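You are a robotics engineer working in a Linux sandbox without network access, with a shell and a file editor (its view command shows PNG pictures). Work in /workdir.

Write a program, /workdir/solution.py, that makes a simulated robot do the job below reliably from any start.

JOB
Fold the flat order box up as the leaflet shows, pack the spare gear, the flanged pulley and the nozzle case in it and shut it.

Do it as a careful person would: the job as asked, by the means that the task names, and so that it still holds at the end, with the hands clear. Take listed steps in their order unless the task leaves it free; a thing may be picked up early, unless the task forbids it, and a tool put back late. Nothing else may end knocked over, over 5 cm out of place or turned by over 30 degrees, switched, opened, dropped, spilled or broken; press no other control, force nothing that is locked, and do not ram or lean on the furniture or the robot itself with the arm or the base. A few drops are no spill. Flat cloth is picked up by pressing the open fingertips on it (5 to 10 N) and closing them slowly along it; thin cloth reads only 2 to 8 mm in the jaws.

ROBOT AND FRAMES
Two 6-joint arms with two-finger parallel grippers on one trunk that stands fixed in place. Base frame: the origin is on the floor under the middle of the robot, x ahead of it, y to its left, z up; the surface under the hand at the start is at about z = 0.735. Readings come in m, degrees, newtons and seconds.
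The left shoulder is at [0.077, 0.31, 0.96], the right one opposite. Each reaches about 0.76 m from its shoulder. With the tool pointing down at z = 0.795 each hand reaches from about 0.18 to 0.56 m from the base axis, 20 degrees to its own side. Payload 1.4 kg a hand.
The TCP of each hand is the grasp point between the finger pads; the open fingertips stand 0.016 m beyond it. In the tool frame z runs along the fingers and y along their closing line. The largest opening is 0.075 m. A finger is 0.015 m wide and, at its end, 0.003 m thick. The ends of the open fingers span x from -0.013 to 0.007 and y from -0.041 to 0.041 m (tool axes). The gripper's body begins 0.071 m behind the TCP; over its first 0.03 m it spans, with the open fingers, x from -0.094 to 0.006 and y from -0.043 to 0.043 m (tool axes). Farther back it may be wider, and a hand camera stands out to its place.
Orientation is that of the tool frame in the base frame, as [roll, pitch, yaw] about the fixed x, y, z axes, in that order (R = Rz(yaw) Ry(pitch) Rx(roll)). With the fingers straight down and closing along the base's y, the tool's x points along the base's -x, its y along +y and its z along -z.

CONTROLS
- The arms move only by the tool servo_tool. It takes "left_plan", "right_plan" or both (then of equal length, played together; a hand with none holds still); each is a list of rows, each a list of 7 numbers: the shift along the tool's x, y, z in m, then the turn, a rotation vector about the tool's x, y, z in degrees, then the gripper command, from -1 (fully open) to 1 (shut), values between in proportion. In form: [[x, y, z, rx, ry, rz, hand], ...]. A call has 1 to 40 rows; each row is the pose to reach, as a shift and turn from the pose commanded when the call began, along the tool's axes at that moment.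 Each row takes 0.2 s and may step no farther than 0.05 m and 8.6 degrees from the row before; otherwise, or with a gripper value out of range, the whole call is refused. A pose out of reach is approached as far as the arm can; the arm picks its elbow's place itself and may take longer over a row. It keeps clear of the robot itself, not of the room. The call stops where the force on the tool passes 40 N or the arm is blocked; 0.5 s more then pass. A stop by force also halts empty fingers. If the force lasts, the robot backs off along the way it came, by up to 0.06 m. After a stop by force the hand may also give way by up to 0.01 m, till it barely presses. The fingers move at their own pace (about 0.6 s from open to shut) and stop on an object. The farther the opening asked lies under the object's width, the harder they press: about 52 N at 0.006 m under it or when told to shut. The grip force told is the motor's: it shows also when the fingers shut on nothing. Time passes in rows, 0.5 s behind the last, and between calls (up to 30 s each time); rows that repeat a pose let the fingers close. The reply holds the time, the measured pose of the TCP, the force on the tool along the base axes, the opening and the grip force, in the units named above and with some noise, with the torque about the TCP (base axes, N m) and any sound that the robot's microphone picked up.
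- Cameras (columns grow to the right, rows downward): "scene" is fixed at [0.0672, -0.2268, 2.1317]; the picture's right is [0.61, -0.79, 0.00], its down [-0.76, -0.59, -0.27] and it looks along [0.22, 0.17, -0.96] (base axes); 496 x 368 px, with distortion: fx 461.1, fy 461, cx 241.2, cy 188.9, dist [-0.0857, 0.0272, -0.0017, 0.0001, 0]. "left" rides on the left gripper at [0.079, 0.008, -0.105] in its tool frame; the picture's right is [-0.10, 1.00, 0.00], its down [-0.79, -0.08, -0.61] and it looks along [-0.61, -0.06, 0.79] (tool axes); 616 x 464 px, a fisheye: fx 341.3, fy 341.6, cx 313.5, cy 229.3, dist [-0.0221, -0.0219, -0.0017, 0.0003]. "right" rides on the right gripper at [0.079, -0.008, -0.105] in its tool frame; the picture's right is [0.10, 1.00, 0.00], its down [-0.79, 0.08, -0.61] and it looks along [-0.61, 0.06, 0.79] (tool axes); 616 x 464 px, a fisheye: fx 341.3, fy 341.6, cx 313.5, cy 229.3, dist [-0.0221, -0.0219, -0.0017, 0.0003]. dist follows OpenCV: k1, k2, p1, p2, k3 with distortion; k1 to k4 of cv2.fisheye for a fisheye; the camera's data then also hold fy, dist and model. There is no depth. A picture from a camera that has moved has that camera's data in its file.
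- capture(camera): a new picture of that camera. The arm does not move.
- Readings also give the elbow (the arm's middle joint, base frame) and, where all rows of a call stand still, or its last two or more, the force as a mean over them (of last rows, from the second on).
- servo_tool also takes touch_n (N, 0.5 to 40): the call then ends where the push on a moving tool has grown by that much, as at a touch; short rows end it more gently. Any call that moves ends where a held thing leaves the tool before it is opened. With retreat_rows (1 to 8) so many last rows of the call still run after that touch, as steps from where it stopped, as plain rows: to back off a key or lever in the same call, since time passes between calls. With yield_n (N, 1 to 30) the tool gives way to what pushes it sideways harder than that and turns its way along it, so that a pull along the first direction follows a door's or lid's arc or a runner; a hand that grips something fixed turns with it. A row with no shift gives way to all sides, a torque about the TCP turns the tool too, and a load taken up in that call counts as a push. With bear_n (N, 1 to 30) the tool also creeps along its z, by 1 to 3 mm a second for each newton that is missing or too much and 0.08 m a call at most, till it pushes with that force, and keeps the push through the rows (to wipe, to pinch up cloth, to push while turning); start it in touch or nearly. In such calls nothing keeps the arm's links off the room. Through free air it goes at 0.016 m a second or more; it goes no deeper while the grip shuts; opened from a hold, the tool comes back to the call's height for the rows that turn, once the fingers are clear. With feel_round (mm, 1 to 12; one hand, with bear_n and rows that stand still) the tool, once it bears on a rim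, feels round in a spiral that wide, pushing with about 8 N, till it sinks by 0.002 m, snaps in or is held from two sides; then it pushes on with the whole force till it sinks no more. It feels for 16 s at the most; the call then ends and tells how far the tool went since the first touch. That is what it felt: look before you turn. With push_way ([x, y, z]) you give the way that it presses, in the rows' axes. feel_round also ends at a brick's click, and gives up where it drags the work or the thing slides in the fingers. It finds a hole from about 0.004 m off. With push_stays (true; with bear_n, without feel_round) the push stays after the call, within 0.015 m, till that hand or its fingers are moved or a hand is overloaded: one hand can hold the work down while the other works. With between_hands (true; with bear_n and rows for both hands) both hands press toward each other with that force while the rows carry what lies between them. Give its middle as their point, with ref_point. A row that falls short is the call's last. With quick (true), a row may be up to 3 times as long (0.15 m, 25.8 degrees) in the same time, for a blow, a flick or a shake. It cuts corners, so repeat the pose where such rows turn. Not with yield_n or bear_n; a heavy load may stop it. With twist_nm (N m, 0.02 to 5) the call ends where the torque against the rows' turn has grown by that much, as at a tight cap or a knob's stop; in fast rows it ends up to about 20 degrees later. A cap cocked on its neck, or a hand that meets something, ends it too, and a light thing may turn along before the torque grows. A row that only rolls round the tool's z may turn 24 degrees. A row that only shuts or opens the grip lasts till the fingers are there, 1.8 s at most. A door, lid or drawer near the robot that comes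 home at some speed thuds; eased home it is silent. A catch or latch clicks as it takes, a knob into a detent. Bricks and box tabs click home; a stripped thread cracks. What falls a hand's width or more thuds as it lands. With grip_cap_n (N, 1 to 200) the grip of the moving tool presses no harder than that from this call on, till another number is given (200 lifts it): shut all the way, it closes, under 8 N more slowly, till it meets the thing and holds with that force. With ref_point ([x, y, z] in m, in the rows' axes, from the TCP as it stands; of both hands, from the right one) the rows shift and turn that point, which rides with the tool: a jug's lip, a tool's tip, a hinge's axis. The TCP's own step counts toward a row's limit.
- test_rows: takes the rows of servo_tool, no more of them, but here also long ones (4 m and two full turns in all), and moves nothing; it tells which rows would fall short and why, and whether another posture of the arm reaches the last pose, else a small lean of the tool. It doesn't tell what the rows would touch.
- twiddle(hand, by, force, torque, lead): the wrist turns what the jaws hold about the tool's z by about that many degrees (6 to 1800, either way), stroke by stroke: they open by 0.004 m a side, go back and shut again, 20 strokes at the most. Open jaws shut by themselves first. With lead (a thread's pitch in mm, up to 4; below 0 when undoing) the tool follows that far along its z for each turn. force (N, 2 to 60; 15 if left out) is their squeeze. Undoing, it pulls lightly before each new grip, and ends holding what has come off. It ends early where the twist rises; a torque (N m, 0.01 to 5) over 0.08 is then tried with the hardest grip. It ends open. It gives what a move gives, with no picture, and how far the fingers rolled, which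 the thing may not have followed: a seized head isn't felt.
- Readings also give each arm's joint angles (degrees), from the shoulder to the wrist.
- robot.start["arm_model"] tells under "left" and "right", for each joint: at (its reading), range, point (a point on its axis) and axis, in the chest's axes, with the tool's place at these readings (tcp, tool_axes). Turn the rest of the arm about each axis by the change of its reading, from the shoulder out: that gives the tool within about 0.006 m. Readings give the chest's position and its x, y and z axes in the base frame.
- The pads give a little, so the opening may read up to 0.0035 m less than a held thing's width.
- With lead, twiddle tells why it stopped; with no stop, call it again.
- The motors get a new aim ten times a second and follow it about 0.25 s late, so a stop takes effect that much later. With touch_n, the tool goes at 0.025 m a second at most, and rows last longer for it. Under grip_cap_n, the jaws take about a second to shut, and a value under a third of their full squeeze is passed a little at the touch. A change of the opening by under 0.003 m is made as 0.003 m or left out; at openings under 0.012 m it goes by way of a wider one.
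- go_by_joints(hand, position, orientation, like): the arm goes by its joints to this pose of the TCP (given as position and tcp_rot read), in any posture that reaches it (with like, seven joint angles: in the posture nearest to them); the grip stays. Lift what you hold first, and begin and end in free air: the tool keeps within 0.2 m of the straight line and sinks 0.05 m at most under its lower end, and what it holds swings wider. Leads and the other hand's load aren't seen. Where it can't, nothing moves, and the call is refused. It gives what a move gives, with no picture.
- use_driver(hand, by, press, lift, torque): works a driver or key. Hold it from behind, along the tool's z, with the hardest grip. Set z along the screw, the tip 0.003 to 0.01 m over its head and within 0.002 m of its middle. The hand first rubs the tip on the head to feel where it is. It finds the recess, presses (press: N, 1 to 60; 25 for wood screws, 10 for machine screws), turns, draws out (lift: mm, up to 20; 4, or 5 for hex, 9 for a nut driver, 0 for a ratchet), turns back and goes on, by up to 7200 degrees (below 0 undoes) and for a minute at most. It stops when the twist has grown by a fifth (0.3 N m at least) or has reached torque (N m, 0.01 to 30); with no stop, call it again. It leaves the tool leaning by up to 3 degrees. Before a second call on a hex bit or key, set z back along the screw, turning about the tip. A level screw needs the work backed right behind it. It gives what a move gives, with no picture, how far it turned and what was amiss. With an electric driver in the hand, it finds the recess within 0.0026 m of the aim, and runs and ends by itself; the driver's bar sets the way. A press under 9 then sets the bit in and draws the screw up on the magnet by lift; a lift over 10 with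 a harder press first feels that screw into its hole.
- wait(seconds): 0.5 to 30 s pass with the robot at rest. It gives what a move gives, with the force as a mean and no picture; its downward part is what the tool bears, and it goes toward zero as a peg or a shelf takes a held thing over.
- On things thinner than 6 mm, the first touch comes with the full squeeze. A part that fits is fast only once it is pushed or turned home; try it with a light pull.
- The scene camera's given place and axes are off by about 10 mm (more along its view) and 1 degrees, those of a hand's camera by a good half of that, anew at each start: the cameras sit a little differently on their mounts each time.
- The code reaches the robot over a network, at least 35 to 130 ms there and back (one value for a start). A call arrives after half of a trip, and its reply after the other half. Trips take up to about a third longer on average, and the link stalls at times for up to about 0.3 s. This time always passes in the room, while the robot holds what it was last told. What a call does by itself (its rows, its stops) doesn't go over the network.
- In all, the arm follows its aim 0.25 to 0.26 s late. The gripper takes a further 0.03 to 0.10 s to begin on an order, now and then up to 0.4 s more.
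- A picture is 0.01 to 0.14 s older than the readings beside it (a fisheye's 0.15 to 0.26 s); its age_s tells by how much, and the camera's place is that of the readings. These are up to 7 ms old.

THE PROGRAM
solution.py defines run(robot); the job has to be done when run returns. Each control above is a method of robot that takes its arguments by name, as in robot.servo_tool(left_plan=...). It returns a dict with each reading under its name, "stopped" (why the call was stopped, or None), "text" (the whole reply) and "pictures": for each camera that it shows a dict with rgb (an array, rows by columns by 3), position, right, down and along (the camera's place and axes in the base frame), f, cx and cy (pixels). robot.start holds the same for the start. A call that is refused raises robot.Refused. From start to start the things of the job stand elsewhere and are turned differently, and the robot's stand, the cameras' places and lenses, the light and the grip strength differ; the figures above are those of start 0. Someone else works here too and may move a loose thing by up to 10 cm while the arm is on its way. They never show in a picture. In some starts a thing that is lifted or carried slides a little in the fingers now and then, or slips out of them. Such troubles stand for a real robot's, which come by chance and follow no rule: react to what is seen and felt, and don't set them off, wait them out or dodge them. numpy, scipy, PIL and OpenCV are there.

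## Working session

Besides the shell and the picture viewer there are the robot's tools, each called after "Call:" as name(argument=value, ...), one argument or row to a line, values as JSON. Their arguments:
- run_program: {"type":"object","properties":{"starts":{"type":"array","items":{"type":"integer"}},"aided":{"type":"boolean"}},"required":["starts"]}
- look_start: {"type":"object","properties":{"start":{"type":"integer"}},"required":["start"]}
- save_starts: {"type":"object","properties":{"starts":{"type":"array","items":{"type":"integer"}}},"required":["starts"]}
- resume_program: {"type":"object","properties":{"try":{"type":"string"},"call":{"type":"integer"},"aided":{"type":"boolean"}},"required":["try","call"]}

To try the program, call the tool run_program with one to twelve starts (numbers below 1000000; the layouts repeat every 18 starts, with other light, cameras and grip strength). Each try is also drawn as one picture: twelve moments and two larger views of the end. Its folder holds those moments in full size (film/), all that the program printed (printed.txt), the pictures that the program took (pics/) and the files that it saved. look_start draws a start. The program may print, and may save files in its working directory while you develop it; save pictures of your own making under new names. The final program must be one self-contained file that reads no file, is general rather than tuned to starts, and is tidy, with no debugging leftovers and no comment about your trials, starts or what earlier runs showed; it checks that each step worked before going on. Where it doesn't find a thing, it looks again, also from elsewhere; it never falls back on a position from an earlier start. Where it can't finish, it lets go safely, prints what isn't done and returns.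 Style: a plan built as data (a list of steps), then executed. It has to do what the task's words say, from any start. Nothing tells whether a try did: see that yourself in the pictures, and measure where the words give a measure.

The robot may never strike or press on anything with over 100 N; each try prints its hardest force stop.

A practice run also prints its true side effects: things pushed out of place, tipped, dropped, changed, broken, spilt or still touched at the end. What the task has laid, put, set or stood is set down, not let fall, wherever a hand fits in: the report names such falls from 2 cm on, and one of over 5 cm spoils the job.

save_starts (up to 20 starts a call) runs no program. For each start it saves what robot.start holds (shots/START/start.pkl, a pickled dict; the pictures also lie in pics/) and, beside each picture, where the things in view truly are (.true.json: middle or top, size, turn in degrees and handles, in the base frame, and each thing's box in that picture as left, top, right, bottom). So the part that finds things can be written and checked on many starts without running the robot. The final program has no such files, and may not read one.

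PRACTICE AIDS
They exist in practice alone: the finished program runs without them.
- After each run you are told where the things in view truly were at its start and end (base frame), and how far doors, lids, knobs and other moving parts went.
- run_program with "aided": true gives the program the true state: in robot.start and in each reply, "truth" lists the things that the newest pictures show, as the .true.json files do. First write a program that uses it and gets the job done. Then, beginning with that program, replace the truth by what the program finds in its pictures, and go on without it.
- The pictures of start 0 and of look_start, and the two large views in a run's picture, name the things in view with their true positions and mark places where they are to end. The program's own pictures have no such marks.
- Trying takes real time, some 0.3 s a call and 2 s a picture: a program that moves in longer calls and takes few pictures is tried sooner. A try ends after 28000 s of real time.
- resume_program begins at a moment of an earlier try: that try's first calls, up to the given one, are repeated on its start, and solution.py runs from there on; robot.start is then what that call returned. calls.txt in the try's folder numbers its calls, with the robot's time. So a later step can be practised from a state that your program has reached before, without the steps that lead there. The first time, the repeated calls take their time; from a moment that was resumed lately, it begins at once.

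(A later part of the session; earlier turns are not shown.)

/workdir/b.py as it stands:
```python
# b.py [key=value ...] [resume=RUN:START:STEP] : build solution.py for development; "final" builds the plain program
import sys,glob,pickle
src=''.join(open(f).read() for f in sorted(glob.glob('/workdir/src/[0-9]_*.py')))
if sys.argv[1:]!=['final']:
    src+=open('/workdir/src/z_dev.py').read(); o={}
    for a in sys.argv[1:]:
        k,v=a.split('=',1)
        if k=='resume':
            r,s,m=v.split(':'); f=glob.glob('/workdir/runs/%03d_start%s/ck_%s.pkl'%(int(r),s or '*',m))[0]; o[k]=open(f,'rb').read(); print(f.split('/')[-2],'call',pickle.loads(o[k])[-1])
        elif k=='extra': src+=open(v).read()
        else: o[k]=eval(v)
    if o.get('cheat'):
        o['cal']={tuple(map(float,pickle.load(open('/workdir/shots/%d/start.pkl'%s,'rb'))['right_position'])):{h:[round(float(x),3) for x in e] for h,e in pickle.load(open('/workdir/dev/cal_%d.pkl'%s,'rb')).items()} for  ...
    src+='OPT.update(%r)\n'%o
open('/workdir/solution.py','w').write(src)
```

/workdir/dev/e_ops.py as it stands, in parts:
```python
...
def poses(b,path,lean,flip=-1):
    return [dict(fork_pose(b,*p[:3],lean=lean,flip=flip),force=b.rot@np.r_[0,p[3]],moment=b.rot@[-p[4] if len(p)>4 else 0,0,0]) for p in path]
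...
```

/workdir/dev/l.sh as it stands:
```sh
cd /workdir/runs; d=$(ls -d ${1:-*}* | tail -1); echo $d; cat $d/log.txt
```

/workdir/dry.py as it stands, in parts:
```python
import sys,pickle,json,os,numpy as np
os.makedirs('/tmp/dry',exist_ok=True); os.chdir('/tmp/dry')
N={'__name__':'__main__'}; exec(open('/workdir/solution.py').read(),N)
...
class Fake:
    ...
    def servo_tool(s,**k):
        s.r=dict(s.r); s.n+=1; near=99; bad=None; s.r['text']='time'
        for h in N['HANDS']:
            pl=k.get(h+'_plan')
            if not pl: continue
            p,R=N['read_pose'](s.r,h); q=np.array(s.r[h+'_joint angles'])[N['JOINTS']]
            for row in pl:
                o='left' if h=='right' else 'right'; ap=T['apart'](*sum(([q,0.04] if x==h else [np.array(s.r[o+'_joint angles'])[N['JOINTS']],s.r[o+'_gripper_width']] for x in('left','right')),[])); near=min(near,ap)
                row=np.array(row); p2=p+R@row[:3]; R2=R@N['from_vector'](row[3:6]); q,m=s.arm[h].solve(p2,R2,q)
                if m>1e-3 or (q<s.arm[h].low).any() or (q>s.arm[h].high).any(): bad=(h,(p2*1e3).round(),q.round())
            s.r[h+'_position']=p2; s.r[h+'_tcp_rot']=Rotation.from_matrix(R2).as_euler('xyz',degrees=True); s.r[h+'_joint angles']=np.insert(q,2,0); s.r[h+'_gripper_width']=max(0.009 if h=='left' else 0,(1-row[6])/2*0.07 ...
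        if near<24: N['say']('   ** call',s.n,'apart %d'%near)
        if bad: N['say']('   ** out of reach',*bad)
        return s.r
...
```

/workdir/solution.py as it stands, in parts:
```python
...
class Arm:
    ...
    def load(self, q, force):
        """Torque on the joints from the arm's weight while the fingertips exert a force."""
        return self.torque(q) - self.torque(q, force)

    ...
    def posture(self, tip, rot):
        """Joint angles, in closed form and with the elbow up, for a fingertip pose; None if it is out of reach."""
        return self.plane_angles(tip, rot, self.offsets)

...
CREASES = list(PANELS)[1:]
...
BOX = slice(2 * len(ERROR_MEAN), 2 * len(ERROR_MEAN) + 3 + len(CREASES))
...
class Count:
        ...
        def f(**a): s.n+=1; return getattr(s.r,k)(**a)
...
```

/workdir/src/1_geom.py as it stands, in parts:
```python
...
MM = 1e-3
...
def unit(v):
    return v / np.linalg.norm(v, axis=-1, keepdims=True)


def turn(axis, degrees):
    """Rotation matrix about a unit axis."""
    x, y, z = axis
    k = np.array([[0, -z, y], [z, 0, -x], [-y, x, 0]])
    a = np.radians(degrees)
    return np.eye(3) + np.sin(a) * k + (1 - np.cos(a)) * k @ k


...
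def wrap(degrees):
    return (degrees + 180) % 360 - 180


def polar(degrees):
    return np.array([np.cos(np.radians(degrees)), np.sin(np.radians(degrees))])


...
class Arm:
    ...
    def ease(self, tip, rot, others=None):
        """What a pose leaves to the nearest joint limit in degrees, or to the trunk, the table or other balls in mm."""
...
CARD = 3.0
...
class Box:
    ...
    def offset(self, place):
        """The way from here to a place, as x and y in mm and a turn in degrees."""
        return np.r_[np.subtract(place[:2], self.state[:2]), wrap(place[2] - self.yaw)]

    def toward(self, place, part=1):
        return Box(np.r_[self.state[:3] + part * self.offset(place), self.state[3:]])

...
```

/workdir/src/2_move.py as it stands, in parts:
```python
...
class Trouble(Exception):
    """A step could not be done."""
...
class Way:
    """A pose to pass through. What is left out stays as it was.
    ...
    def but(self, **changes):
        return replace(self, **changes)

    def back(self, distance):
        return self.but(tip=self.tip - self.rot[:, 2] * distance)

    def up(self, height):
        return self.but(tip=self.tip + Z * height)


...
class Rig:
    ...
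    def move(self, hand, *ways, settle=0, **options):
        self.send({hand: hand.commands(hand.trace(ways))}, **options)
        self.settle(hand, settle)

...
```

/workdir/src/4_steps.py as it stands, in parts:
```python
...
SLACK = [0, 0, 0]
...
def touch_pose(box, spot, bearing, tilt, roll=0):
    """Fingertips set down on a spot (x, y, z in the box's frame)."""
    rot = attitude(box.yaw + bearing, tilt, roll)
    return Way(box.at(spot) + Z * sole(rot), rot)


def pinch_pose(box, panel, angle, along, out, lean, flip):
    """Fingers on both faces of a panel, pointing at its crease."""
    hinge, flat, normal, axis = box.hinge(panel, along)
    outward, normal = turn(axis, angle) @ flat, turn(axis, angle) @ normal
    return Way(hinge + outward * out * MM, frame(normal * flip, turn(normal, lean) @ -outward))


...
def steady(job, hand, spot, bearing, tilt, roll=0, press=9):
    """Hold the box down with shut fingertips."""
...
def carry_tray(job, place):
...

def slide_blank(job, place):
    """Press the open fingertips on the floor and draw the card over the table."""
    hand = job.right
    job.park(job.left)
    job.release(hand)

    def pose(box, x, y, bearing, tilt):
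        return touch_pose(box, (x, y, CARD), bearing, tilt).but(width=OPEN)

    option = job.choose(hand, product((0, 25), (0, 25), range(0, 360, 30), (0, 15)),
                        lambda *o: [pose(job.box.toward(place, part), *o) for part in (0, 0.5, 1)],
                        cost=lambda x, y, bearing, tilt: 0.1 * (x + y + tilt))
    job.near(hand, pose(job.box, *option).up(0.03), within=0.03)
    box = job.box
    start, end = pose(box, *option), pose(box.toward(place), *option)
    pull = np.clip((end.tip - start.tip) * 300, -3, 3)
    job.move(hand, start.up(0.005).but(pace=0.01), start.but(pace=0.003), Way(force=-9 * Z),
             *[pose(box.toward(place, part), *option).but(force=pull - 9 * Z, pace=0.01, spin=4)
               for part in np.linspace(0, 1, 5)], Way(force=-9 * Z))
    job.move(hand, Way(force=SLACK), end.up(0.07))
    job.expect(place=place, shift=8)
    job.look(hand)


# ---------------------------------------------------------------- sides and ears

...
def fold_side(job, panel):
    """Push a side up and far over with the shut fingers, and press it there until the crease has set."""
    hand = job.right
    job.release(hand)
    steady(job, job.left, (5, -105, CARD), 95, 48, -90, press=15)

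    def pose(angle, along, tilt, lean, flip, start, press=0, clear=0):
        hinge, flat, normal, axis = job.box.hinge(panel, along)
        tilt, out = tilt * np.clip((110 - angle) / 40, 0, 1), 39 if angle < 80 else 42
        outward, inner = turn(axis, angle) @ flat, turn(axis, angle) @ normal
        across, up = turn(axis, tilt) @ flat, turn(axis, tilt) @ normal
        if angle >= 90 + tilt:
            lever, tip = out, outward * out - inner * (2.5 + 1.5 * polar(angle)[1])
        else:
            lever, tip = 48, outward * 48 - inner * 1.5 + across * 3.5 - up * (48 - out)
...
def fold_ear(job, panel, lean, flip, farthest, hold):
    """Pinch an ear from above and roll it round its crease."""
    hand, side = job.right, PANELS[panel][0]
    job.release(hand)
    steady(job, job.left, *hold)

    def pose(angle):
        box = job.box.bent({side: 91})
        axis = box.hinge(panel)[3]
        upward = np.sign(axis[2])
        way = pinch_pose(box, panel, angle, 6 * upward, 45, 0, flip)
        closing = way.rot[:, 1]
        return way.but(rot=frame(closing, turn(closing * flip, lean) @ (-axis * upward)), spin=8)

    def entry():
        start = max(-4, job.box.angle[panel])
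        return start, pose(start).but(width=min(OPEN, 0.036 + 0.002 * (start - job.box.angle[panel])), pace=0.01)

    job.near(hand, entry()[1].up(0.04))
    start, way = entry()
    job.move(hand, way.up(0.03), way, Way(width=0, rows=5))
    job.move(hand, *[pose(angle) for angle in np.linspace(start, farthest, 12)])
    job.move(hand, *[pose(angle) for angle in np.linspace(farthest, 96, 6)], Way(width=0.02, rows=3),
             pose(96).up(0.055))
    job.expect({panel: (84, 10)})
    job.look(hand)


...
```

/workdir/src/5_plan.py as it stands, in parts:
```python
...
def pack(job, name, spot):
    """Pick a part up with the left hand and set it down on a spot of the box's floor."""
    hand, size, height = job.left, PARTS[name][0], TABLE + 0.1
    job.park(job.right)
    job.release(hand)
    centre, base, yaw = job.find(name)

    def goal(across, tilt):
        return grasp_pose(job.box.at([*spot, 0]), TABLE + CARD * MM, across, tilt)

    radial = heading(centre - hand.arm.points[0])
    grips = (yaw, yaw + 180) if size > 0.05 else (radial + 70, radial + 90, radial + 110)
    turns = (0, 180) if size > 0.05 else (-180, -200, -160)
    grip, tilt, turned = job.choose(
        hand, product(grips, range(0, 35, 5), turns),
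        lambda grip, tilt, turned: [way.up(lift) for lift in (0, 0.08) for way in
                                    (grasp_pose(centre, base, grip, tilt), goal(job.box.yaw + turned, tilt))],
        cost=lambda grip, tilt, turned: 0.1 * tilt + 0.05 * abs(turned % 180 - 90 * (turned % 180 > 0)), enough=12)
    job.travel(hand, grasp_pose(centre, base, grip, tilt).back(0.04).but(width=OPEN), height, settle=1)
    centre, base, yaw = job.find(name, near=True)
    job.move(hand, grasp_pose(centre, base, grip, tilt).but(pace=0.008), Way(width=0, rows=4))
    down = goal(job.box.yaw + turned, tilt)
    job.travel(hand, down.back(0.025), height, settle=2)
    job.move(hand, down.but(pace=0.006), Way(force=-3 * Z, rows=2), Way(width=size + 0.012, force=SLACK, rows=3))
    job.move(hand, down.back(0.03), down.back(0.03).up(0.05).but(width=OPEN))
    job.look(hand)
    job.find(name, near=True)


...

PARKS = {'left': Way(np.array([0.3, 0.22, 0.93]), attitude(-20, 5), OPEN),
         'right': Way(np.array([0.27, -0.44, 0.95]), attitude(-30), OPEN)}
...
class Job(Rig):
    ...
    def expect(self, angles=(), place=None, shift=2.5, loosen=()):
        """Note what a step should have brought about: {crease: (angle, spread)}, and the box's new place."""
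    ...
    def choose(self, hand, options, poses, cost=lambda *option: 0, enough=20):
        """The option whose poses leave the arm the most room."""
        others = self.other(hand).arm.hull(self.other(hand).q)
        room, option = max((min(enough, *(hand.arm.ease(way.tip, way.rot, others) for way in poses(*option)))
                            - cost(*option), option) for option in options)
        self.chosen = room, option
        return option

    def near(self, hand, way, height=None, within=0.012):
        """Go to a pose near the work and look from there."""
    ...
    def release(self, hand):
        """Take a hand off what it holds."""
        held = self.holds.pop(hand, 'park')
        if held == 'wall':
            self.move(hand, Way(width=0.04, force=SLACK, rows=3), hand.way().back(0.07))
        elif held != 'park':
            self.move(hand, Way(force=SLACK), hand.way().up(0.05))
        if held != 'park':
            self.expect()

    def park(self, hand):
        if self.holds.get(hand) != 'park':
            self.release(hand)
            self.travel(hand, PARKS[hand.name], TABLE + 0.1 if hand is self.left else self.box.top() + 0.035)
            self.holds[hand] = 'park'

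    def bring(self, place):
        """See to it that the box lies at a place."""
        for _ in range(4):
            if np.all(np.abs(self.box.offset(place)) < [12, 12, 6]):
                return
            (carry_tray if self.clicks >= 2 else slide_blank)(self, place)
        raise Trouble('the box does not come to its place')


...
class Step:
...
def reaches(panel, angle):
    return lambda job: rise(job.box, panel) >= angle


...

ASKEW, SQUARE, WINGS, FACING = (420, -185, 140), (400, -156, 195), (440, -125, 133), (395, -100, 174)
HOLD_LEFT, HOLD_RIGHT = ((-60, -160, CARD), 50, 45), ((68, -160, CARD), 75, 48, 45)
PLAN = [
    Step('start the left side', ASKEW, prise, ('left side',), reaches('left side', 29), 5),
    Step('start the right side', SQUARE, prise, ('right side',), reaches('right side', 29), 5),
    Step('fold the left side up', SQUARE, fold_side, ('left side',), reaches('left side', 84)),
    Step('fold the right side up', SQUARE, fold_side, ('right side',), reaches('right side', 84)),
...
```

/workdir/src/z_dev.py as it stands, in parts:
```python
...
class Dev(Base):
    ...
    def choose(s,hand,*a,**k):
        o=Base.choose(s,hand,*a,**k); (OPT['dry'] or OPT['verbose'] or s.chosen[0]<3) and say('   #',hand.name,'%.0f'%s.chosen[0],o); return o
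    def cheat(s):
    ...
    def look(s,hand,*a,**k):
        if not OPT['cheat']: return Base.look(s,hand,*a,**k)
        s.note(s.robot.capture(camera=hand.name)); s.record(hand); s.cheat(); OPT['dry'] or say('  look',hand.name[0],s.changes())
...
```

```bash
cd /workdir; sh dev/l.sh 048 | cut -c1-130 | sed -n 16,26p
```

```text
wait rs=36
#fetch 14.1 0 -15 -1 58.3
in r 114,0,18 e 0,0,0 F -0.7,0.6,-1.7 w29 rs=36
pinch r 105,1,25 e 1,-2,-2 F -0.0,-0.1,-1.4 w3 rs=57 @450,-180,737 179 t0
carry r 96,2,29 e 3,-2,-2 F 0.5,-0.2,-1.3 w3 rs=82 @406,-157,737 194 t0
carry r 97,0,28 e 1,-1,-1 F 0.7,-0.1,-2.3 w3 rs=82 @405,-157,737 194 t0
carry r 96,0,28 e 1,-1,-1 F 0.9,-0.5,-1.9 w3 rs=82 @404,-156,737 195 t0
carry r 120,0,66 e -3,1,2 F 0.4,-0.8,2.7 w60 rs=43 @423,-153,737 193 t0
wait rs=43
MARK a call 29
#pin left side 25.0 0 0 1
```

```bash
cd /workdir; python3 - <<'P'
s=open('src/4_steps.py').read()
a=s.index('def slide_blank('); b=s.index('# ---------------------------------------------------------------- sides and ears')
s=s[:a]+'''def carry_blank(job, place):
    """Pinch the raised right side and take the card to a place by it."""
    hand, panel = job.right, 'right side'
    job.park(job.left)
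    job.release(hand)
    start = job.box.angle[panel]
    slope = max(start, min(start + 22, 80))

    def pose(box, angle, along, lean, flip):
        return pinch_pose(box, panel, angle, along, 26, lean, flip).but(spin=4)

    def entry(along, lean, flip):
        way, under = pose(job.box, slope, along, lean, flip), 48 * polar(slope - job.box.angle[panel])[1] - 7
        return way.but(tip=way.tip - way.rot[:, 1] * flip * max(0, under) * MM, width=0.03, pace=0.008)

    last, *option = job.choose(
        hand, product((min(slope, start + 10), max(slope, 80)), (-40, 0, 40), range(-30, 31, 15), (1, -1)),
        lambda last, *o: [entry(*o).back(0.04), entry(*o), pose(job.box.toward(place), last, *o)],
        cost=lambda last, along, lean, flip: 0.2 * last + 0.1 * abs(along) + 0.1 * abs(lean), enough=15)
    job.near(hand, entry(*option).back(0.04), within=0.03)
    box = job.box
    job.move(hand, entry(*option).back(0.03), settle=1)
    job.move(hand, entry(*option), Way(width=0.008, rows=2), pose(box, slope, *option).but(width=0, rows=2), Way(rows=2))
    job.holds[hand] = 'side'
    if hand.gap < 0.0015:
        raise Trouble('the right side is not in the fingers')
    job.move(hand, *[pose(box.toward(place, part), slope + (last - slope) * part, *option).but(force=-Z)
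                     for part in np.linspace(0, 1, 6)], Way(force=SLACK), settle=2)
    job.expect({panel: (last, 6)}, place, shift=5)


def slide_blank(job, place):
    """Press the fingertips on the floor and draw the flat card over the table."""
    hand = job.right
    job.park(job.left)
    job.release(hand)

    def pose(box, x, y, bearing, tilt):
        return touch_pose(box, (x, y, CARD), bearing, tilt).but(width=0.05)

    option = job.choose(hand, product((0, 40), (0, 30), range(0, 360, 30), (0, 15, 30)),
                        lambda *o: [pose(job.box.toward(place, part), *o) for part in (0, 1)],
                        cost=lambda x, y, bearing, tilt: 0.05 * (x + y) + 0.1 * tilt)
    job.near(hand, pose(job.box, *option).up(0.03), within=0.03)
    start, end = pose(job.box, *option), pose(job.box.toward(place), *option)
    pull = unit(end.tip - start.tip) * 3.5
    job.move(hand, start.up(0.005).but(pace=0.01), start.but(pace=0.003), Way(force=-9 * Z), Way(force=pull - 9 * Z),
             end.but(pace=0.01), Way(force=-9 * Z))
    job.move(hand, Way(force=SLACK), end.up(0.07))
    job.expect(place=place, shift=8)
    job.look(hand)


'''+s[b:]
s=s.replace('''    job.release(hand)
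    steady(job, job.left, (5, -105, CARD), 95, 48, -90, press=15)
''','''    steady(job, job.left, (5, -105, CARD), 95, 48, -90, press=15)
    job.release(hand)
''').replace('''    job.release(hand)
    steady(job, job.left, *hold)
''','''    steady(job, job.left, *hold)
    job.release(hand)
''')
open('src/4_steps.py','w').write(s)
s=open('src/1_geom.py').read()
s=s.replace('''        """The way from here to a place, as x and y in mm and a turn in degrees."""
        return np.r_[np.subtract(place[:2], self.state[:2]), wrap(place[2] - self.yaw)]''','''        """The way from here to a place (x and y in mm, and a yaw if it matters), as a shift and a turn."""
        return np.r_[np.subtract(place[:2], self.state[:2]), wrap(place[2] - self.yaw) if len(place) > 2 else 0]''')
open('src/1_geom.py','w').write(s)
s=open('src/5_plan.py').read()
s=s.replace('''        if held == 'wall':
            self.move(hand, Way(width=0.04, force=SLACK, rows=3), hand.way().back(0.07))
        elif held != 'park':
            self.move(hand, Way(force=SLACK), hand.way().up(0.05))
        if held != 'park':
            self.expect()
''','''        if held in ('wall', 'side'):
            self.move(hand, Way(width=0.036, force=SLACK, rows=4), hand.way().back(0.06))
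        elif held != 'park':
            self.move(hand, Way(force=SLACK), hand.way().up(0.05))
        if held == 'side':
            angle = self.box.angle['right side']
            self.expect({'right side': (angle if angle > 82 else 0.3 * angle + 21, 10)}, shift=4)
            self.look(hand)
        elif held != 'park':
            self.expect()
''')
s=s.replace("            (carry_tray if self.clicks >= 2 else slide_blank)(self, place)\n","""            if self.box.angle['front'] > 80:
                carry_tray(self, place)
            elif self.box.angle['right side'] > 25:
                carry_blank(self, place)
            else:
                slide_blank(self, place)
""")
s=s.replace("ASKEW, SQUARE, WINGS, FACING = (420, -185, 140), (400, -156, 195), (440, -125, 133), (395, -100, 174)","NEAR, ASKEW, SQUARE, WINGS, FACING = (440, -180), (420, -185, 140), (400, -156, 195), (440, -125, 133), (395, -100, 174)")
a="""    Step('start the left side', ASKEW, prise, ('left side',), reaches('left side', 29), 5),
"""
s=s.replace(a,'').replace("""    Step('start the right side', SQUARE, prise, ('right side',), reaches('right side', 29), 5),
""","""    Step('start the right side', NEAR, prise, ('right side',), reaches('right side', 29), 5),
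"""+a)
open('src/5_plan.py','w').write(s)
P
python3 b.py cheat=1; python3 dry.py 3 | head -6; for s in 0 1 2 4 5 6 7 8 9 10 11 12 13 14 15 16 17; do python3 b.py cheat=1 stop=2; python3 dry.py $s | sed -n 3,4p | cut -c 25- | tr '\n' ' ' | sed 's/# right//g'; echo; done
```

```text
dry run: calls 24

00 start the right side  # right 20 (0, 0, 300, 0) # right 18 (-45, -8, -1) # right 17 (-45, 0, -1)
01 start the left side  # right -5 (np.float64(42.0), 0, -15, -1) TROUBLE the right side is not in the fingers
  20 (0, 0, 330, 0)  25 (-45, 0, 1)  25 (-45, 0, 1)  7 (np.float64(42.0), 0, 0, -1) TROUBLE the right side is not in the fingers 
  20 (0, 0, 300, 0)  22 (-45, -8, 1)  22 (-45, -8, 1)  7 (np.float64(42.0), 0, 0, -1) TROUBLE the right side is not in the fingers 
  20 (0, 0, 270, 0)  15 (-45, 0, -1)  15 (-45, 0, -1)  -7 (np.float64(42.0), -40, -30, -1) TROUBLE the right side is not in the fingers 
  20 (0, 0, 300, 0)  22 (-45, 0, 1)  22 (-45, 0, 1)  7 (np.float64(42.0), 0, 0, -1) TROUBLE the right side is not in the fingers 
  20 (0, 0, 270, 0)  17 (-45, 0, -1)  16 (-45, 0, -1)  -6 (np.float64(42.0), -40, -30, -1) TROUBLE the right side is not in the fingers 
  20 (0, 0, 330, 0)  25 (-45, 0, 1)  25 (-45, 0, 1)  7 (np.float64(42.0), 0, 0, -1) TROUBLE the right side is not in the fingers 
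  20 (0, 0, 300, 0)  21 (-45, -8, 1)  20 (-45, -8, 1)  5 (np.float64(42.0), 0, -15, -1) TROUBLE the right side is not in the fingers 
  20 (0, 0, 270, 0)  16 (-45, 0, -1)  15 (-45, 0, -1)  -6 (np.float64(42.0), -40, -30, -1) TROUBLE the right side is not in the fingers 
  14 (-45, -8, 1)  14 (-45, -8, 1)  5 (np.float64(42.0), 0, -15, -1) TROUBLE the right side is not in the fingers 
  20 (0, 0, 300, 0)  19 (-45, -8, 1)  19 (-45, -15, 1)  5 (np.float64(42.0), 0, -15, -1) TROUBLE the right side is not in the fingers 
  20 (0, 0, 300, 0)  19 (-45, -15, 1)  18 (-45, -15, 1)  5 (np.float64(42.0), 0, -15, -1) TROUBLE the right side is not in the fingers 
  20 (0, 0, 240, 0)  16 (45, 0, 1)  15 (45, 0, 1)  -9 (np.float64(42.0), 40, 15, -1) TROUBLE the right side is not in the fingers 
  20 (0, 0, 270, 0)  15 (-45, 0, -1)  15 (-45, 0, -1)  -7 (np.float64(42.0), -40, -30, -1) TROUBLE the right side is not in the fingers 
  20 (0, 0, 330, 0)  24 (-45, 0, 1)  24 (-45, 0, 1)  7 (np.float64(42.0), 0, 0, -1) TROUBLE the right side is not in the fingers 
  20 (0, 0, 300, 0)  20 (-45, -8, 1)  19 (-45, -8, 1)  5 (np.float64(42.0), 0, -15, -1) TROUBLE the right side is not in the fingers 
  20 (0, 0, 300, 0)  19 (-45, -15, 1)  18 (-45, -15, 1)  5 (np.float64(42.0), 0, -15, -1) TROUBLE the right side is not in the fingers 
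  20 (0, 0, 300, 0)  23 (-45, 0, 1)  23 (-45, 0, 1)  7 (np.float64(42.0), 0, 0, -1) TROUBLE the right side is not in the fingers 
```

```bash
cd /workdir; python3 - <<'P'
s=open('src/5_plan.py').read()
a=s.index("        room, option = max((min(enough"); b=s.index("        self.chosen")
s=s[:a]+'''        rooms = {option: min(enough, *(hand.arm.ease(way.tip, way.rot, others) for way in poses(*option)))
                 for option in options}
        option = max(rooms, key=lambda option: rooms[option] + 3 * min(0, rooms[option] - 8) - cost(*option))
        room = rooms[option]
'''+s[b:]
s=s.replace("(440, -180), (420, -185, 140)","(452, -180), (440, -185, 140)")
open('src/5_plan.py','w').write(s)
P
sed -i "s/0.009 if h=='left' else 0,/0.009 if h=='left' else 0.003,/" dry.py; sed -i "s/'%.0f'%s.chosen\[0\],o)/'%.0f'%s.chosen[0],I(o))/" src/z_dev.py
for s in 0 2 3 4 7 12; do python3 b.py cheat=1 stop=4; python3 dry.py $s | sed -n 3,6p | cut -c 25- | tr '\n' ' ' | sed 's/# right/|/g'; echo; done
```

```text
 | 22 -45,0,1 | 25 -45,-8,1 | 15 42,0,0,-1 | 25 0,0,-1 | 25 0,0,-1   | 15 80,0,0,-1 | 20 0,0,0,1 p  | 20 0,-10,0,-1 
 | 20 0,0,90,0 | 13 -45,0,-1 | 13 -45,0,-1 | 8 42,-40,-30,-1 TROUBLE the right hand cannot reach [ 0.3 -0.1  0.8] 
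 | 20 0,0,120,0 | 16 -45,0,-1 | 15 -45,0,-1 | 15 42,0,-15,-1 | 25 0,0,-1 ** call 29 apart 10 | 25 0,0,-1   | 15 80,0,0,-1 | 20 0,0,0,1 p  | 20 0,-10,0,-1 
 | 20 0,0,150,0 | 25 -45,-8,1 | 25 -45,-8,1 | 15 42,0,0,-1 | 25 0,0,-1 | 25 0,0,-1   | 15 80,0,0,-1 | 20 0,0,0,1 p  | 20 0,-10,0,-1 
 | 20 0,0,120,0 | 25 -45,-15,1 | 25 -45,-15,1 | 15 42,0,0,-1 | 25 0,0,-1 | 25 0,0,-1   | 15 80,0,0,-1 | 20 0,0,0,1 p  | 20 0,-10,0,-1 
 | 14 45,0,1 | 13 45,0,1 | 5 42,0,0,-1 | 25 0,0,-1 | 25 0,0,-1   | 15 80,0,0,-1 | 20 0,0,0,1 p  | 20 0,-10,0,-1 
```

```bash
cd /workdir; sed -i 's/np.array(\[0.3, 0.22, 0.93\]), attitude(-20, 5)/np.array([0.33, 0.28, 0.92]), attitude(-5, 5)/' src/5_plan.py
python3 - <<'P'
s=open('/workdir/src/4_steps.py').read()
s=s.replace("lambda last, *o: [entry(*o).back(0.04), entry(*o), pose(job.box.toward(place), last, *o)],","lambda last, *o: [entry(*o).back(0.04)] + [pose(job.box.toward(place, part), slope + (last - slope) * part, *o)\n                                                   for part in (0, 0.5, 1)],")
open('/workdir/src/4_steps.py','w').write(s)
P
cat > /tmp/scan.py <<'E'
import pickle,sys,os
os.chdir('/tmp/dry'); exec(open('/workdir/solution.py').read())
class R: start=pickle.load(open('/workdir/shots/3/start.pkl','rb'))
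class Stop(Exception): pass
class J(Base):
    def park(s,h): pass
    def near(s,*a,**k): raise Stop
j=J(R); j.left.q=j.left.arm.posture(PARKS['left'].tip,PARKS['left'].rot)
def m(f,state,*a,**ang):
    j.belief.mean[BOX]=np.r_[state,[ang.get(k.replace(' ','_'),0) for k in CREASES]]
    try: f(j,*a)
    except Stop: return '%3d'%j.chosen[0]
for x,y in((452,-180),(465,-180),(475,-180),(455,-168),(465,-168),(475,-168)):
    print(x,y,'prise',*[m(prise,(x,y,w),'right side') for w in(147,180,200,212)],'carry',*[m(carry_blank,(x,y,w),ASKEW,right_side=35) for w in(147,180,200,212)])
E
python3 b.py cheat=1; python3 /tmp/scan.py
```

```text
452 -180 prise  23  15  11  14 carry  15  15   8   8
465 -180 prise  25  12   9  12 carry  15  15  12   9
475 -180 prise  25  10   9  10 carry  15  15  15  10
455 -168 prise  23  14  10  12 carry  15  15  10   9
465 -168 prise  25  12   8  10 carry  15  15  12  11
475 -168 prise  25  10   7   9 carry  15  15  14  11
```

```bash
cd /workdir; sed -i 's/(452, -180), (440/(462, -180), (440/' src/5_plan.py; for s in 2 3 12 13; do python3 b.py cheat=1 stop=4; python3 dry.py $s | sed -n 3,6p | cut -c 25- | tr '\n' ' ' | sed 's/# right/|/g'; echo; done; python3 b.py cheat=1 verbose=1
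```

```text
 | 20 0,0,90,0 | 11 -45,0,-1 | 11 -45,0,-1 | 12 42,0,-15,-1 | 25 0,0,-1 | 25 0,0,-1   | 15 80,0,0,-1 | 20 0,0,0,1 p  | 20 0,-10,0,-1 
 | 20 0,0,120,0 | 14 -45,0,-1 | 14 -45,0,-1 | 15 42,0,-15,-1 | 25 0,0,-1 | 25 0,0,-1   | 15 80,0,0,-1 | 20 0,0,0,1 p  | 20 0,-10,0,-1 
 | 14 45,0,1 | 13 45,0,1 | 5 42,0,0,-1 | 25 0,0,-1 | 25 0,0,-1   | 15 80,0,0,-1 | 20 0,0,0,1 p  | 20 0,-10,0,-1 
 | 20 0,0,90,0 | 11 -45,0,-1 | 11 -45,0,-1 | 12 42,0,-15,-1 | 25 0,0,-1 | 25 0,0,-1   | 15 80,0,0,-1 | 20 0,0,0,1 p  | 20 0,-10,0,-1 
```

Call:
run_program(
  starts=[7],
  aided=true,
)

```text
start 7: the program ran to its end; ended at 499 s after 240 calls; force stops 0; side effects: order box front is still touched; order box inner is still touched; picture: runs/068_start7/film.png
truly, at the start (base frame, m): flat order box middle [0.505, -0.191, 0.736], turned 164.0 degrees; spare gear middle [0.437, 0.154, 0.754], turned -96.0 degrees; flat order box inside top [0.505, -0.193, 0.738], turned 164.0 degrees; flanged pulley middle [0.52, 0.145, 0.754], turned -96.0 degrees; nozzle case middle [0.602, 0.135, 0.754], turned -92.0 degrees; flat order box right side middle [0.394, -0.16, 0.736], turned to 0.0 degrees (shut 90.0, open 0.0); order board middle [0.515, 0.145, 0.74], turned -96.0 degrees; flat order box right back ear middle [0.367, -0.256, 0.736], turned to 0.0 degrees (shut 90.0, open 0.0); flat order box right front ear middle [0.423, -0.061, 0.736], turned to -0.0 degrees (shut 90.0, open 0.0); flat order box right lid wing middle [0.349, -0.354, 0.736], turned to 0.0 degrees (shut 90.0, open 0.0); flat order box back wall middle [0.478, -0.288, 0.736], turned to -0.0 degrees (shut 90.0, open 0.0); flat order box front wall middle [0.533, -0.095, 0.736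], turned to -0.0 degrees (shut 90.0, open 0.0); flat order box wall top middle [0.541, -0.068, 0.736], turned to -0.0 degrees (shut 90.0, open 0.0); flat order box inner wall middle [0.548, -0.042, 0.736], turned to 0.0 degrees (shut 90.0, open 0.0); flat order box lid middle [0.451, -0.38, 0.736], turned to 0.0 degrees (shut 90.0, open 0.0); flat order box left side middle [0.617, -0.223, 0.736], turned to 0.0 degrees (shut 90.0, open 0.0)
truly, at the end (base frame, m): flat order box middle [0.437, -0.126, 0.737], turned 133.0 degrees; spare gear middle [0.437, 0.154, 0.754], turned -96.0 degrees; flat order box inside top [0.436, -0.127, 0.739], turned 133.0 degrees; flanged pulley middle [0.52, 0.145, 0.754], turned -96.0 degrees; nozzle case middle [0.602, 0.135, 0.754], turned -92.0 degrees; flat order box inner wall middle [0.489, -0.078, 0.761], turned to 89.6 degrees (shut 90.0, open 0.0); flat order box front wall middle [0.494, -0.074, 0.761], turned to 89.5 degrees (shut 90.0, open 0.0); flat order box wall top middle [0.491, -0.076, 0.785], turned to 91.0 degrees (shut 90.0, open 0.0); flat order box right front ear middle [0.449, -0.03, 0.761], turned to 89.6 degrees (shut 90.0, open 0.0); flat order box lid flap middle [0.319, -0.235, 0.919], turned to -0.4 degrees (shut 90.0, open 0.0); flat order box right side middle [0.375, -0.058, 0.761], turned to 89.3 degrees (shut 90.0, open 0.0); flat order box left side middle [0.499, -0.193, 0.761], turned to 89.3 degrees (shut 90.0, open 0.0); flat order box right back ear middle [0.337, -0.129, 0.762], turned to 83.7 degrees (shut 90.0, open 0.0); flat order box left lid wing middle [0.407, -0.296, 0.834], turned to 0.1 degrees (shut 90.0, open 0.0); flat order box left back ear middle [0.425, -0.225, 0.762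], turned to 84.3 degrees (shut 90.0, open 0.0); flat order box back wall middle [0.365, -0.192, 0.75], turned to 30.9 degrees (shut 90.0, open 0.0)
truly, parts that move: flat order box right side turns from 90 (shut) to 0 (open) degrees: 0 at the start, 0 to 153.2 on the way, 89.3 at the end; flat order box right back ear turns from 90 (shut) to 0 (open) degrees: 0 at the start, -43.5 to 158.9 on the way, 83.7 at the end; flat order box right front ear turns from 90 (shut) to 0 (open) degrees: -0 at the start, -43.1 to 157.5 on the way, 89.6 at the end; flat order box right lid wing turns from 90 (shut) to 0 (open) degrees: 0 at the start, 0 to 0 on the way, 0 at the end; flat order box back wall turns from 90 (shut) to 0 (open) degrees: -0 at the start, -1 to 76.3 on the way, 30.9 at the end; flat order box front wall turns from 90 (shut) to 0 (open) degrees: -0 at the start, -7.5 to 90.5 on the way, 89.5 at the end; flat order box wall top turns from 90 (shut) to 0 (open) degrees: -0 at the start, -0.2 to 98.4 on the way, 91 at the end; flat order box inner wall turns from 90 (shut) to 0 (open) degrees: 0 at the start, -0.6 to 100.9 on the way, 89.6 at the end
```

```bash
cd /workdir; cat runs/068_start*/log.txt | cut -c1-130 | awk '/^    [ ][lr] /{ if (NF<=7) next } {print}' | head -150
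```

```text
00 start the right side (call 0, 0s) @505,-191,164 
   # right 20 0,0,120,0
  look r 
     r 40,2,5 e 5,-1,-2 F 0,-1,-12 w50 @470,-185,165 
  look r 
   # right 21 -45,-15,1
  look r 
     r 107,44,4 e -2,1,-2 F -1,0,-25 w69 @468,-184,165 
     r 99,44,24 e -2,1,-3 F -4,0,-15 w60 rs=13 
  look r 
   # right 22 -45,-15,1
  look r 
     r 107,46,4 e -4,-1,-2 F -1,0,-27 w65 @466,-184,165 
     r 101,47,22 e -6,-2,-3 F -5,0,-14 w53 rs=61 
     r 99,45,69 e 1,0,1 F 0,0,-1 w75 @468,-184,165 rs=27 
  look r 
   # right 21 -45,-15,1
  look r 
     r 102,46,4 e -2,-1,-2 F -1,0,-26 w68 @465,-184,165 
     r 90,47,21 e -1,-2,-2 F -5,-1,-14 w51 rs=84 
     r 92,45,68 e 2,0,1 F 0,0,-1 w75 rs=40 
  look r 
01 start the left side (call 32, 69s) 
   # right 15 50,0,0,-1
  look r 
     r 102,0,25 e 2,0,-1 F 0,0,-1 w2 @467,-184,165 rs=62 
     r 122,-36,22 e 1,-2,-1 F 1,0,1 w2 @439,-187,140 rs=50 
     r 145,2,67 e 1,-2,1 F 2,0,1 w36 rs=40 
  look r 
   # right 25 0,0,-1
  look r 
     r -107,-2,4 e 3,2,-2 F 0,0,-23 w68 @442,-190,140 
     r -101,-1,24 e 3,1,-4 F 5,0,-14 w60 ls=7 
     r -102,-1,69 e 0,1,1 F 0,0,-1 w75 @440,-188,140 
  look r 
   # right 25 0,0,-1
  look r 
     r -108,-3,4 e 4,3,-3 F 0,0,-24 w68 @443,-190,140 
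     r -102,-3,24 e 6,3,-4 F 6,0,-13 w58 ls=54 
     r -100,0,69 e -2,0,2 F 0,0,-2 w75 @440,-189,140 ls=23 
  look r 
   # right 25 0,0,-1
  look r 
     r -104,-1,4 e 3,1,-3 F 0,0,-23 w68 @443,-191,140 
     r -94,-1,23 e 3,1,-4 F 5,0,-14 w52 ls=79 
     r -96,-1,70 e -1,1,-1 F 0,0,-2 w74 ls=37 
  look r 
02 fold the left side up (call 72, 144s) 
   # right 15 80,0,0,-1
  look r 
     r 100,1,26 e 3,-1,-2 F 0,0,-2 w2 rs=60 
     r 106,77,29 e 3,3,-2 F 0,0,-2 w2 @407,-157,194 rs=78 
     r 107,78,29 e 2,1,-1 F 1,0,-3 w2 @405,-156,195 
  look l 
     r 113,-2,84 e -3,1,2 F 1,0,3 w36 rs=43 
  look r 
   # right 20 0,0,0,1
  look r 
     r -67,0,26 e 6,0,4 F 4,0,-9 w0 @399,-158,193 ls=136 lfe=-2 
     r -65,-1,26 e 9,1,-1 F 5,0,-17 w0 ls=141 lfe=-9 lbe=-9 
     r -65,-2,25 e 8,2,0 F 5,0,-17 w0 ls=143 lfe=-14 lbe=-14 
     r -65,-2,25 e 8,2,1 F 5,0,-17 w0 lfe=-17 lbe=-17 
     r -64,-2,24 e 7,2,1 F 5,0,-16 w0 ls=145 lfe=-19 lbe=-20 
     r -64,-2,24 e 7,2,1 F 5,0,-16 w0 lfe=-21 lbe=-21 
     r -64,-2,24 e 7,2,1 F 5,0,-16 w0 lfe=-23 lbe=-23 
     r -64,-2,24 e 7,2,1 F 5,0,-16 w0 ls=147 
     r -64,-2,24 e 7,2,1 F 5,0,-16 w0 lfe=-25 lbe=-26 
     r -64,-2,24 e 7,2,2 F 5,0,-16 w0 lfe=-28 lbe=-28 
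     r -107,1,94 e -2,-1,4 F 0,0,1 w0 ls=88 lfe=-12 lbe=-12 
  look r 
03 fold the right side up (call 102, 198s) 
   # right 19 0,-10,0,-1
  look r 
     r 65,0,28 e -5,0,2 F -4,1,-8 w0 rs=139 rfe=-5 rbe=-4 
     r 63,-1,26 e -6,1,-1 F -7,0,-25 w0 rs=145 rfe=-16 rbe=-16 
     r 62,-1,24 e -5,1,1 F -6,0,-25 w0 rs=148 rfe=-25 rbe=-25 
     r 108,0,98 e 0,0,0 F 0,1,2 w0 rs=83 rfe=-11 rbe=-11 
  look r 
   # right 20 0,-10,0,1
  look r 
     r 63,0,28 e -2,0,2 F -4,0,-10 w0 rs=143 rfe=-15 rbe=-15 
     r 60,2,26 e -4,-2,0 F -7,0,-26 w0 rs=148 rfe=-26 rbe=-26 
     r 60,2,24 e -3,-2,1 F -6,0,-25 w0 rs=151 rfe=-33 rbe=-34 
     r 59,1,23 e -2,-1,2 F -6,0,-24 w0 rs=153 rfe=-43 rbe=-44 
     r 109,0,97 e -2,0,1 F 0,0,3 w0 rs=90 rfe=-23 rbe=-23 
  look r 
04 fold the right front ear in (call 121, 236s) 
  look l 
  look r 
     r 95,-118,31 e -1,0,2 F 0,0,0 w2 rs=91 rfe=-3 
     r 74,-29,31 e 0,-3,2 F 0,0,0 w2 rfe=158 
     r 47,-68,86 e -1,0,2 F 0,0,2 w20 rs=87 rfe=82 
  look r 
05 fold the right back ear in (call 131, 263s) 
  look r 
     r 95,119,29 e -1,0,3 F 0,0,1 w2 rs=91 rbe=-4 
     r 73,32,31 e 2,0,0 F 0,-1,1 w2 rbe=159 
     r 48,70,85 e -2,-1,1 F 0,0,2 w20 rs=88 rbe=82 
  look r 
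06 fold the left back ear in (call 137, 281s) 
  look r 
     r -94,118,28 e 0,0,4 F 0,0,-1 w2 ls=91 lbe=-4 
     r -72,32,30 e -1,0,2 F 0,0,-1 w2 lbe=156 
     r -45,69,84 e -1,-1,3 F 0,0,2 w20 ls=86 lbe=81 
  look r 
  look r 
     r -71,31,28 e -2,1,3 F 0,0,3 w2 f=-8 t=2 i=3 b=2 ls=89 lbe=155 t2
     r -45,70,83 e -1,-1,4 F 0,0,3 w20 f=-0 t=-0 i=0 b=-0 ls=86 lbe=84 
  look r 
07 fold the left front ear in (call 149, 311s) 
  look l 
  look r 
     r -94,-118,33 e 0,0,1 F 0,-1,-1 w2 ls=91 lfe=-4 
     r -70,-34,33 e 0,1,0 F -1,0,-1 w2 lfe=151 
     r -45,-68,84 e -1,-1,3 F 0,0,1 w20 ls=86 lfe=78 
  look r 
08 start the inner wall (call 159, 336s) 
   # right 25 -18,0,1
  look r 
     r 17,-148,5 e 1,3,-4 F -1,0,-23 w63 @397,-153,193 
     r 18,-144,25 e 0,5,-4 F 0,5,-14 w59 t=30 i=15 
     r 18,-143,70 e 0,-1,1 F 0,0,0 w74 t=9 i=-1 
  look r 
   # right 25 -18,0,1
  look r 
     r 16,-147,5 e 2,2,-4 F 0,0,-24 w65 @397,-149,193 
     r 16,-143,24 e 2,5,-3 F 0,6,-13 w55 @398,-152,193 t=35 i=15 
     r 19,-141,67 e -1,-2,3 F 0,0,0 w75 @398,-154,193 t=11 i=0 lfe=76 
  look r 
09 curl the inner wall up (call 177, 380s) 
  look r 
  look l 
     l 2,-177,89 e -2,0,3 F 0,-1,3 w0 t=60 i=3 lfe=78 
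  look l 
10 lift the front wall (call 189, 404s) 
  look l 
     l 0,-113,67 e 0,-3,-3 F -1,0,-2 w2 f=40 t=48 i=1 rs=85 ls=82 
     l 2,-118,122 e -2,2,2 F 0,0,3 w40 t=47 
  look l 
11 roll the front wall over the ears (call 195, 417s) 
  look l 
     l 0,-124,81 e 0,2,1 F 0,1,0 w48 f=51 t=52 lfe=80 
     l 0,-99,77 e -1,2,3 F 0,0,1 w48 f=62 t=68 i=3 rfe=85 ls=80 lfe=83 
     l 0,-81,68 e -1,4,3 F 0,1,-1 w48 f=72 t=79 rfe=87 lfe=89 
     l 0,-66,61 e -1,4,0 F 0,0,-1 w48 f=85 i=6 rfe=98 ls=84 lfe=104 
     l 1,-55,45 e -1,0,4 F 0,2,-5 w48 f=90 t=95 i=7 rs=90 rfe=90 ls=90 lfe=90 
     l 2,-53,35 e -2,-2,9 F 0,1,-7 w45 t=98 i=18 
     l 2,-54,28 e -2,-3,10 F 0,1,-7 w42 i=28 
     l 2,-58,25 e -2,-2,6 F 0,1,-5 w36 i=38 
     l 0,-63,23 e 0,-1,2 F 0,2,-4 w27 i=50 
```

```bash
cd /workdir; tail -40 runs/068_start7/log.txt; ls runs | tail -5; wc -l src/*.py b.py dry.py
```

```text
     r -1,36,9 e 2,2,-3 F 0,0,-20 w0 
     l 1,-66,22 e -1,-2,-5 F -1,2,-5 w20 
     l 2,-68,22 e -2,-3,-10 F -1,2,-3 w16 t=77 i=90 
     l 1,-68,22 e -1,-3,-11 F -1,0,-3 w15 
     l 1,-68,22 e -1,-3,-11 F -1,0,-3 w15 
     l 1,-69,22 e -1,-2,-10 F -1,0,-3 w16 
     l -1,-73,86 e 1,2,5 F 1,-1,4 w30 i=101 
  look l 
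12 press the tabs home (call 216, 446s) 
     r 4,39,52 e -3,-2,4 F 0,0,5 w0 t=79 
     r 191,245,219 e -1,4,-4 F 0,0,0 w75 
   # left 20 180,20,90
     l 0,-70,74 e 0,-2,-1 F 0,0,-1 w0 
  look l 
     l 0,-70,62 e 0,-2,-1 F -1,0,-1 w0 
     l 0,-72,59 e 0,0,2 F 0,0,0 w0 
     l 1,-74,54 e -1,2,7 F 0,0,2 w0 
   !! heard: click, click
     l 1,-74,54 e -1,2,-1 F 0,0,-26 w0 t=90 i=89 
     l -1,-74,87 e 1,2,6 F 1,0,2 w0 
13 raise the back wall and the lid (call 225, 467s) 
     l 23,-70,64 e 0,-3,-3 F -1,0,-1 w40 
  look l 
     l 0,-71,21 e 0,-2,1 F 0,0,-1 w9 @399,-157,193 
   # right 17 50,-45,1
     r 83,257,210 e -1,1,-2 F 2,1,3 w70 
     l 0,-84,19 e 0,-1,2 F 2,-3,4 w9 @396,-144,193 t32
     l 1,-85,20 e -1,0,2 F 2,-4,4 w9 @395,-142,193 t32
     r 52,232,190 e -2,2,-3 F 0,1,2 w2 fl=13 t32
     l 1,-72,21 e -1,-1,1 F 1,-1,-2 w9 @400,-155,193 l=20 fl=1 t2
     r 50,229,148 e 0,-5,2 F 1,0,2 w2 t2
     r 50,60,213 e 0,0,-3 F -6,-2,-5 w2 b=76 l=23 fl=-9 t2
     r 48,82,171 e 2,1,3 F 0,-2,-8 w2 l=94 fl=-15 
     r 50,118,194 e 0,1,3 F 5,-1,7 w2 l=55 fl=-1 rbe=84 
     r 51,117,245 e -1,2,2 F 4,-1,6 w40 
  look r 
14 fold the right wing in (call 238, 494s) 
     l -105,-56,22 e -2,0,0 F 0,0,-8 w9 @437,-126,133 
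   # right -99 15,1
TROUBLE the right hand cannot reach [ 0.4 -0.   0.9] 
066_start12
066_start3
066_start7
067_start7
068_start7
  354 src/1_geom.py
  220 src/2_move.py
   27 src/3_see.py
  523 src/4_steps.py
  197 src/5_plan.py
   87 src/z_dev.py
   15 b.py
   36 dry.py
 1459 total
```

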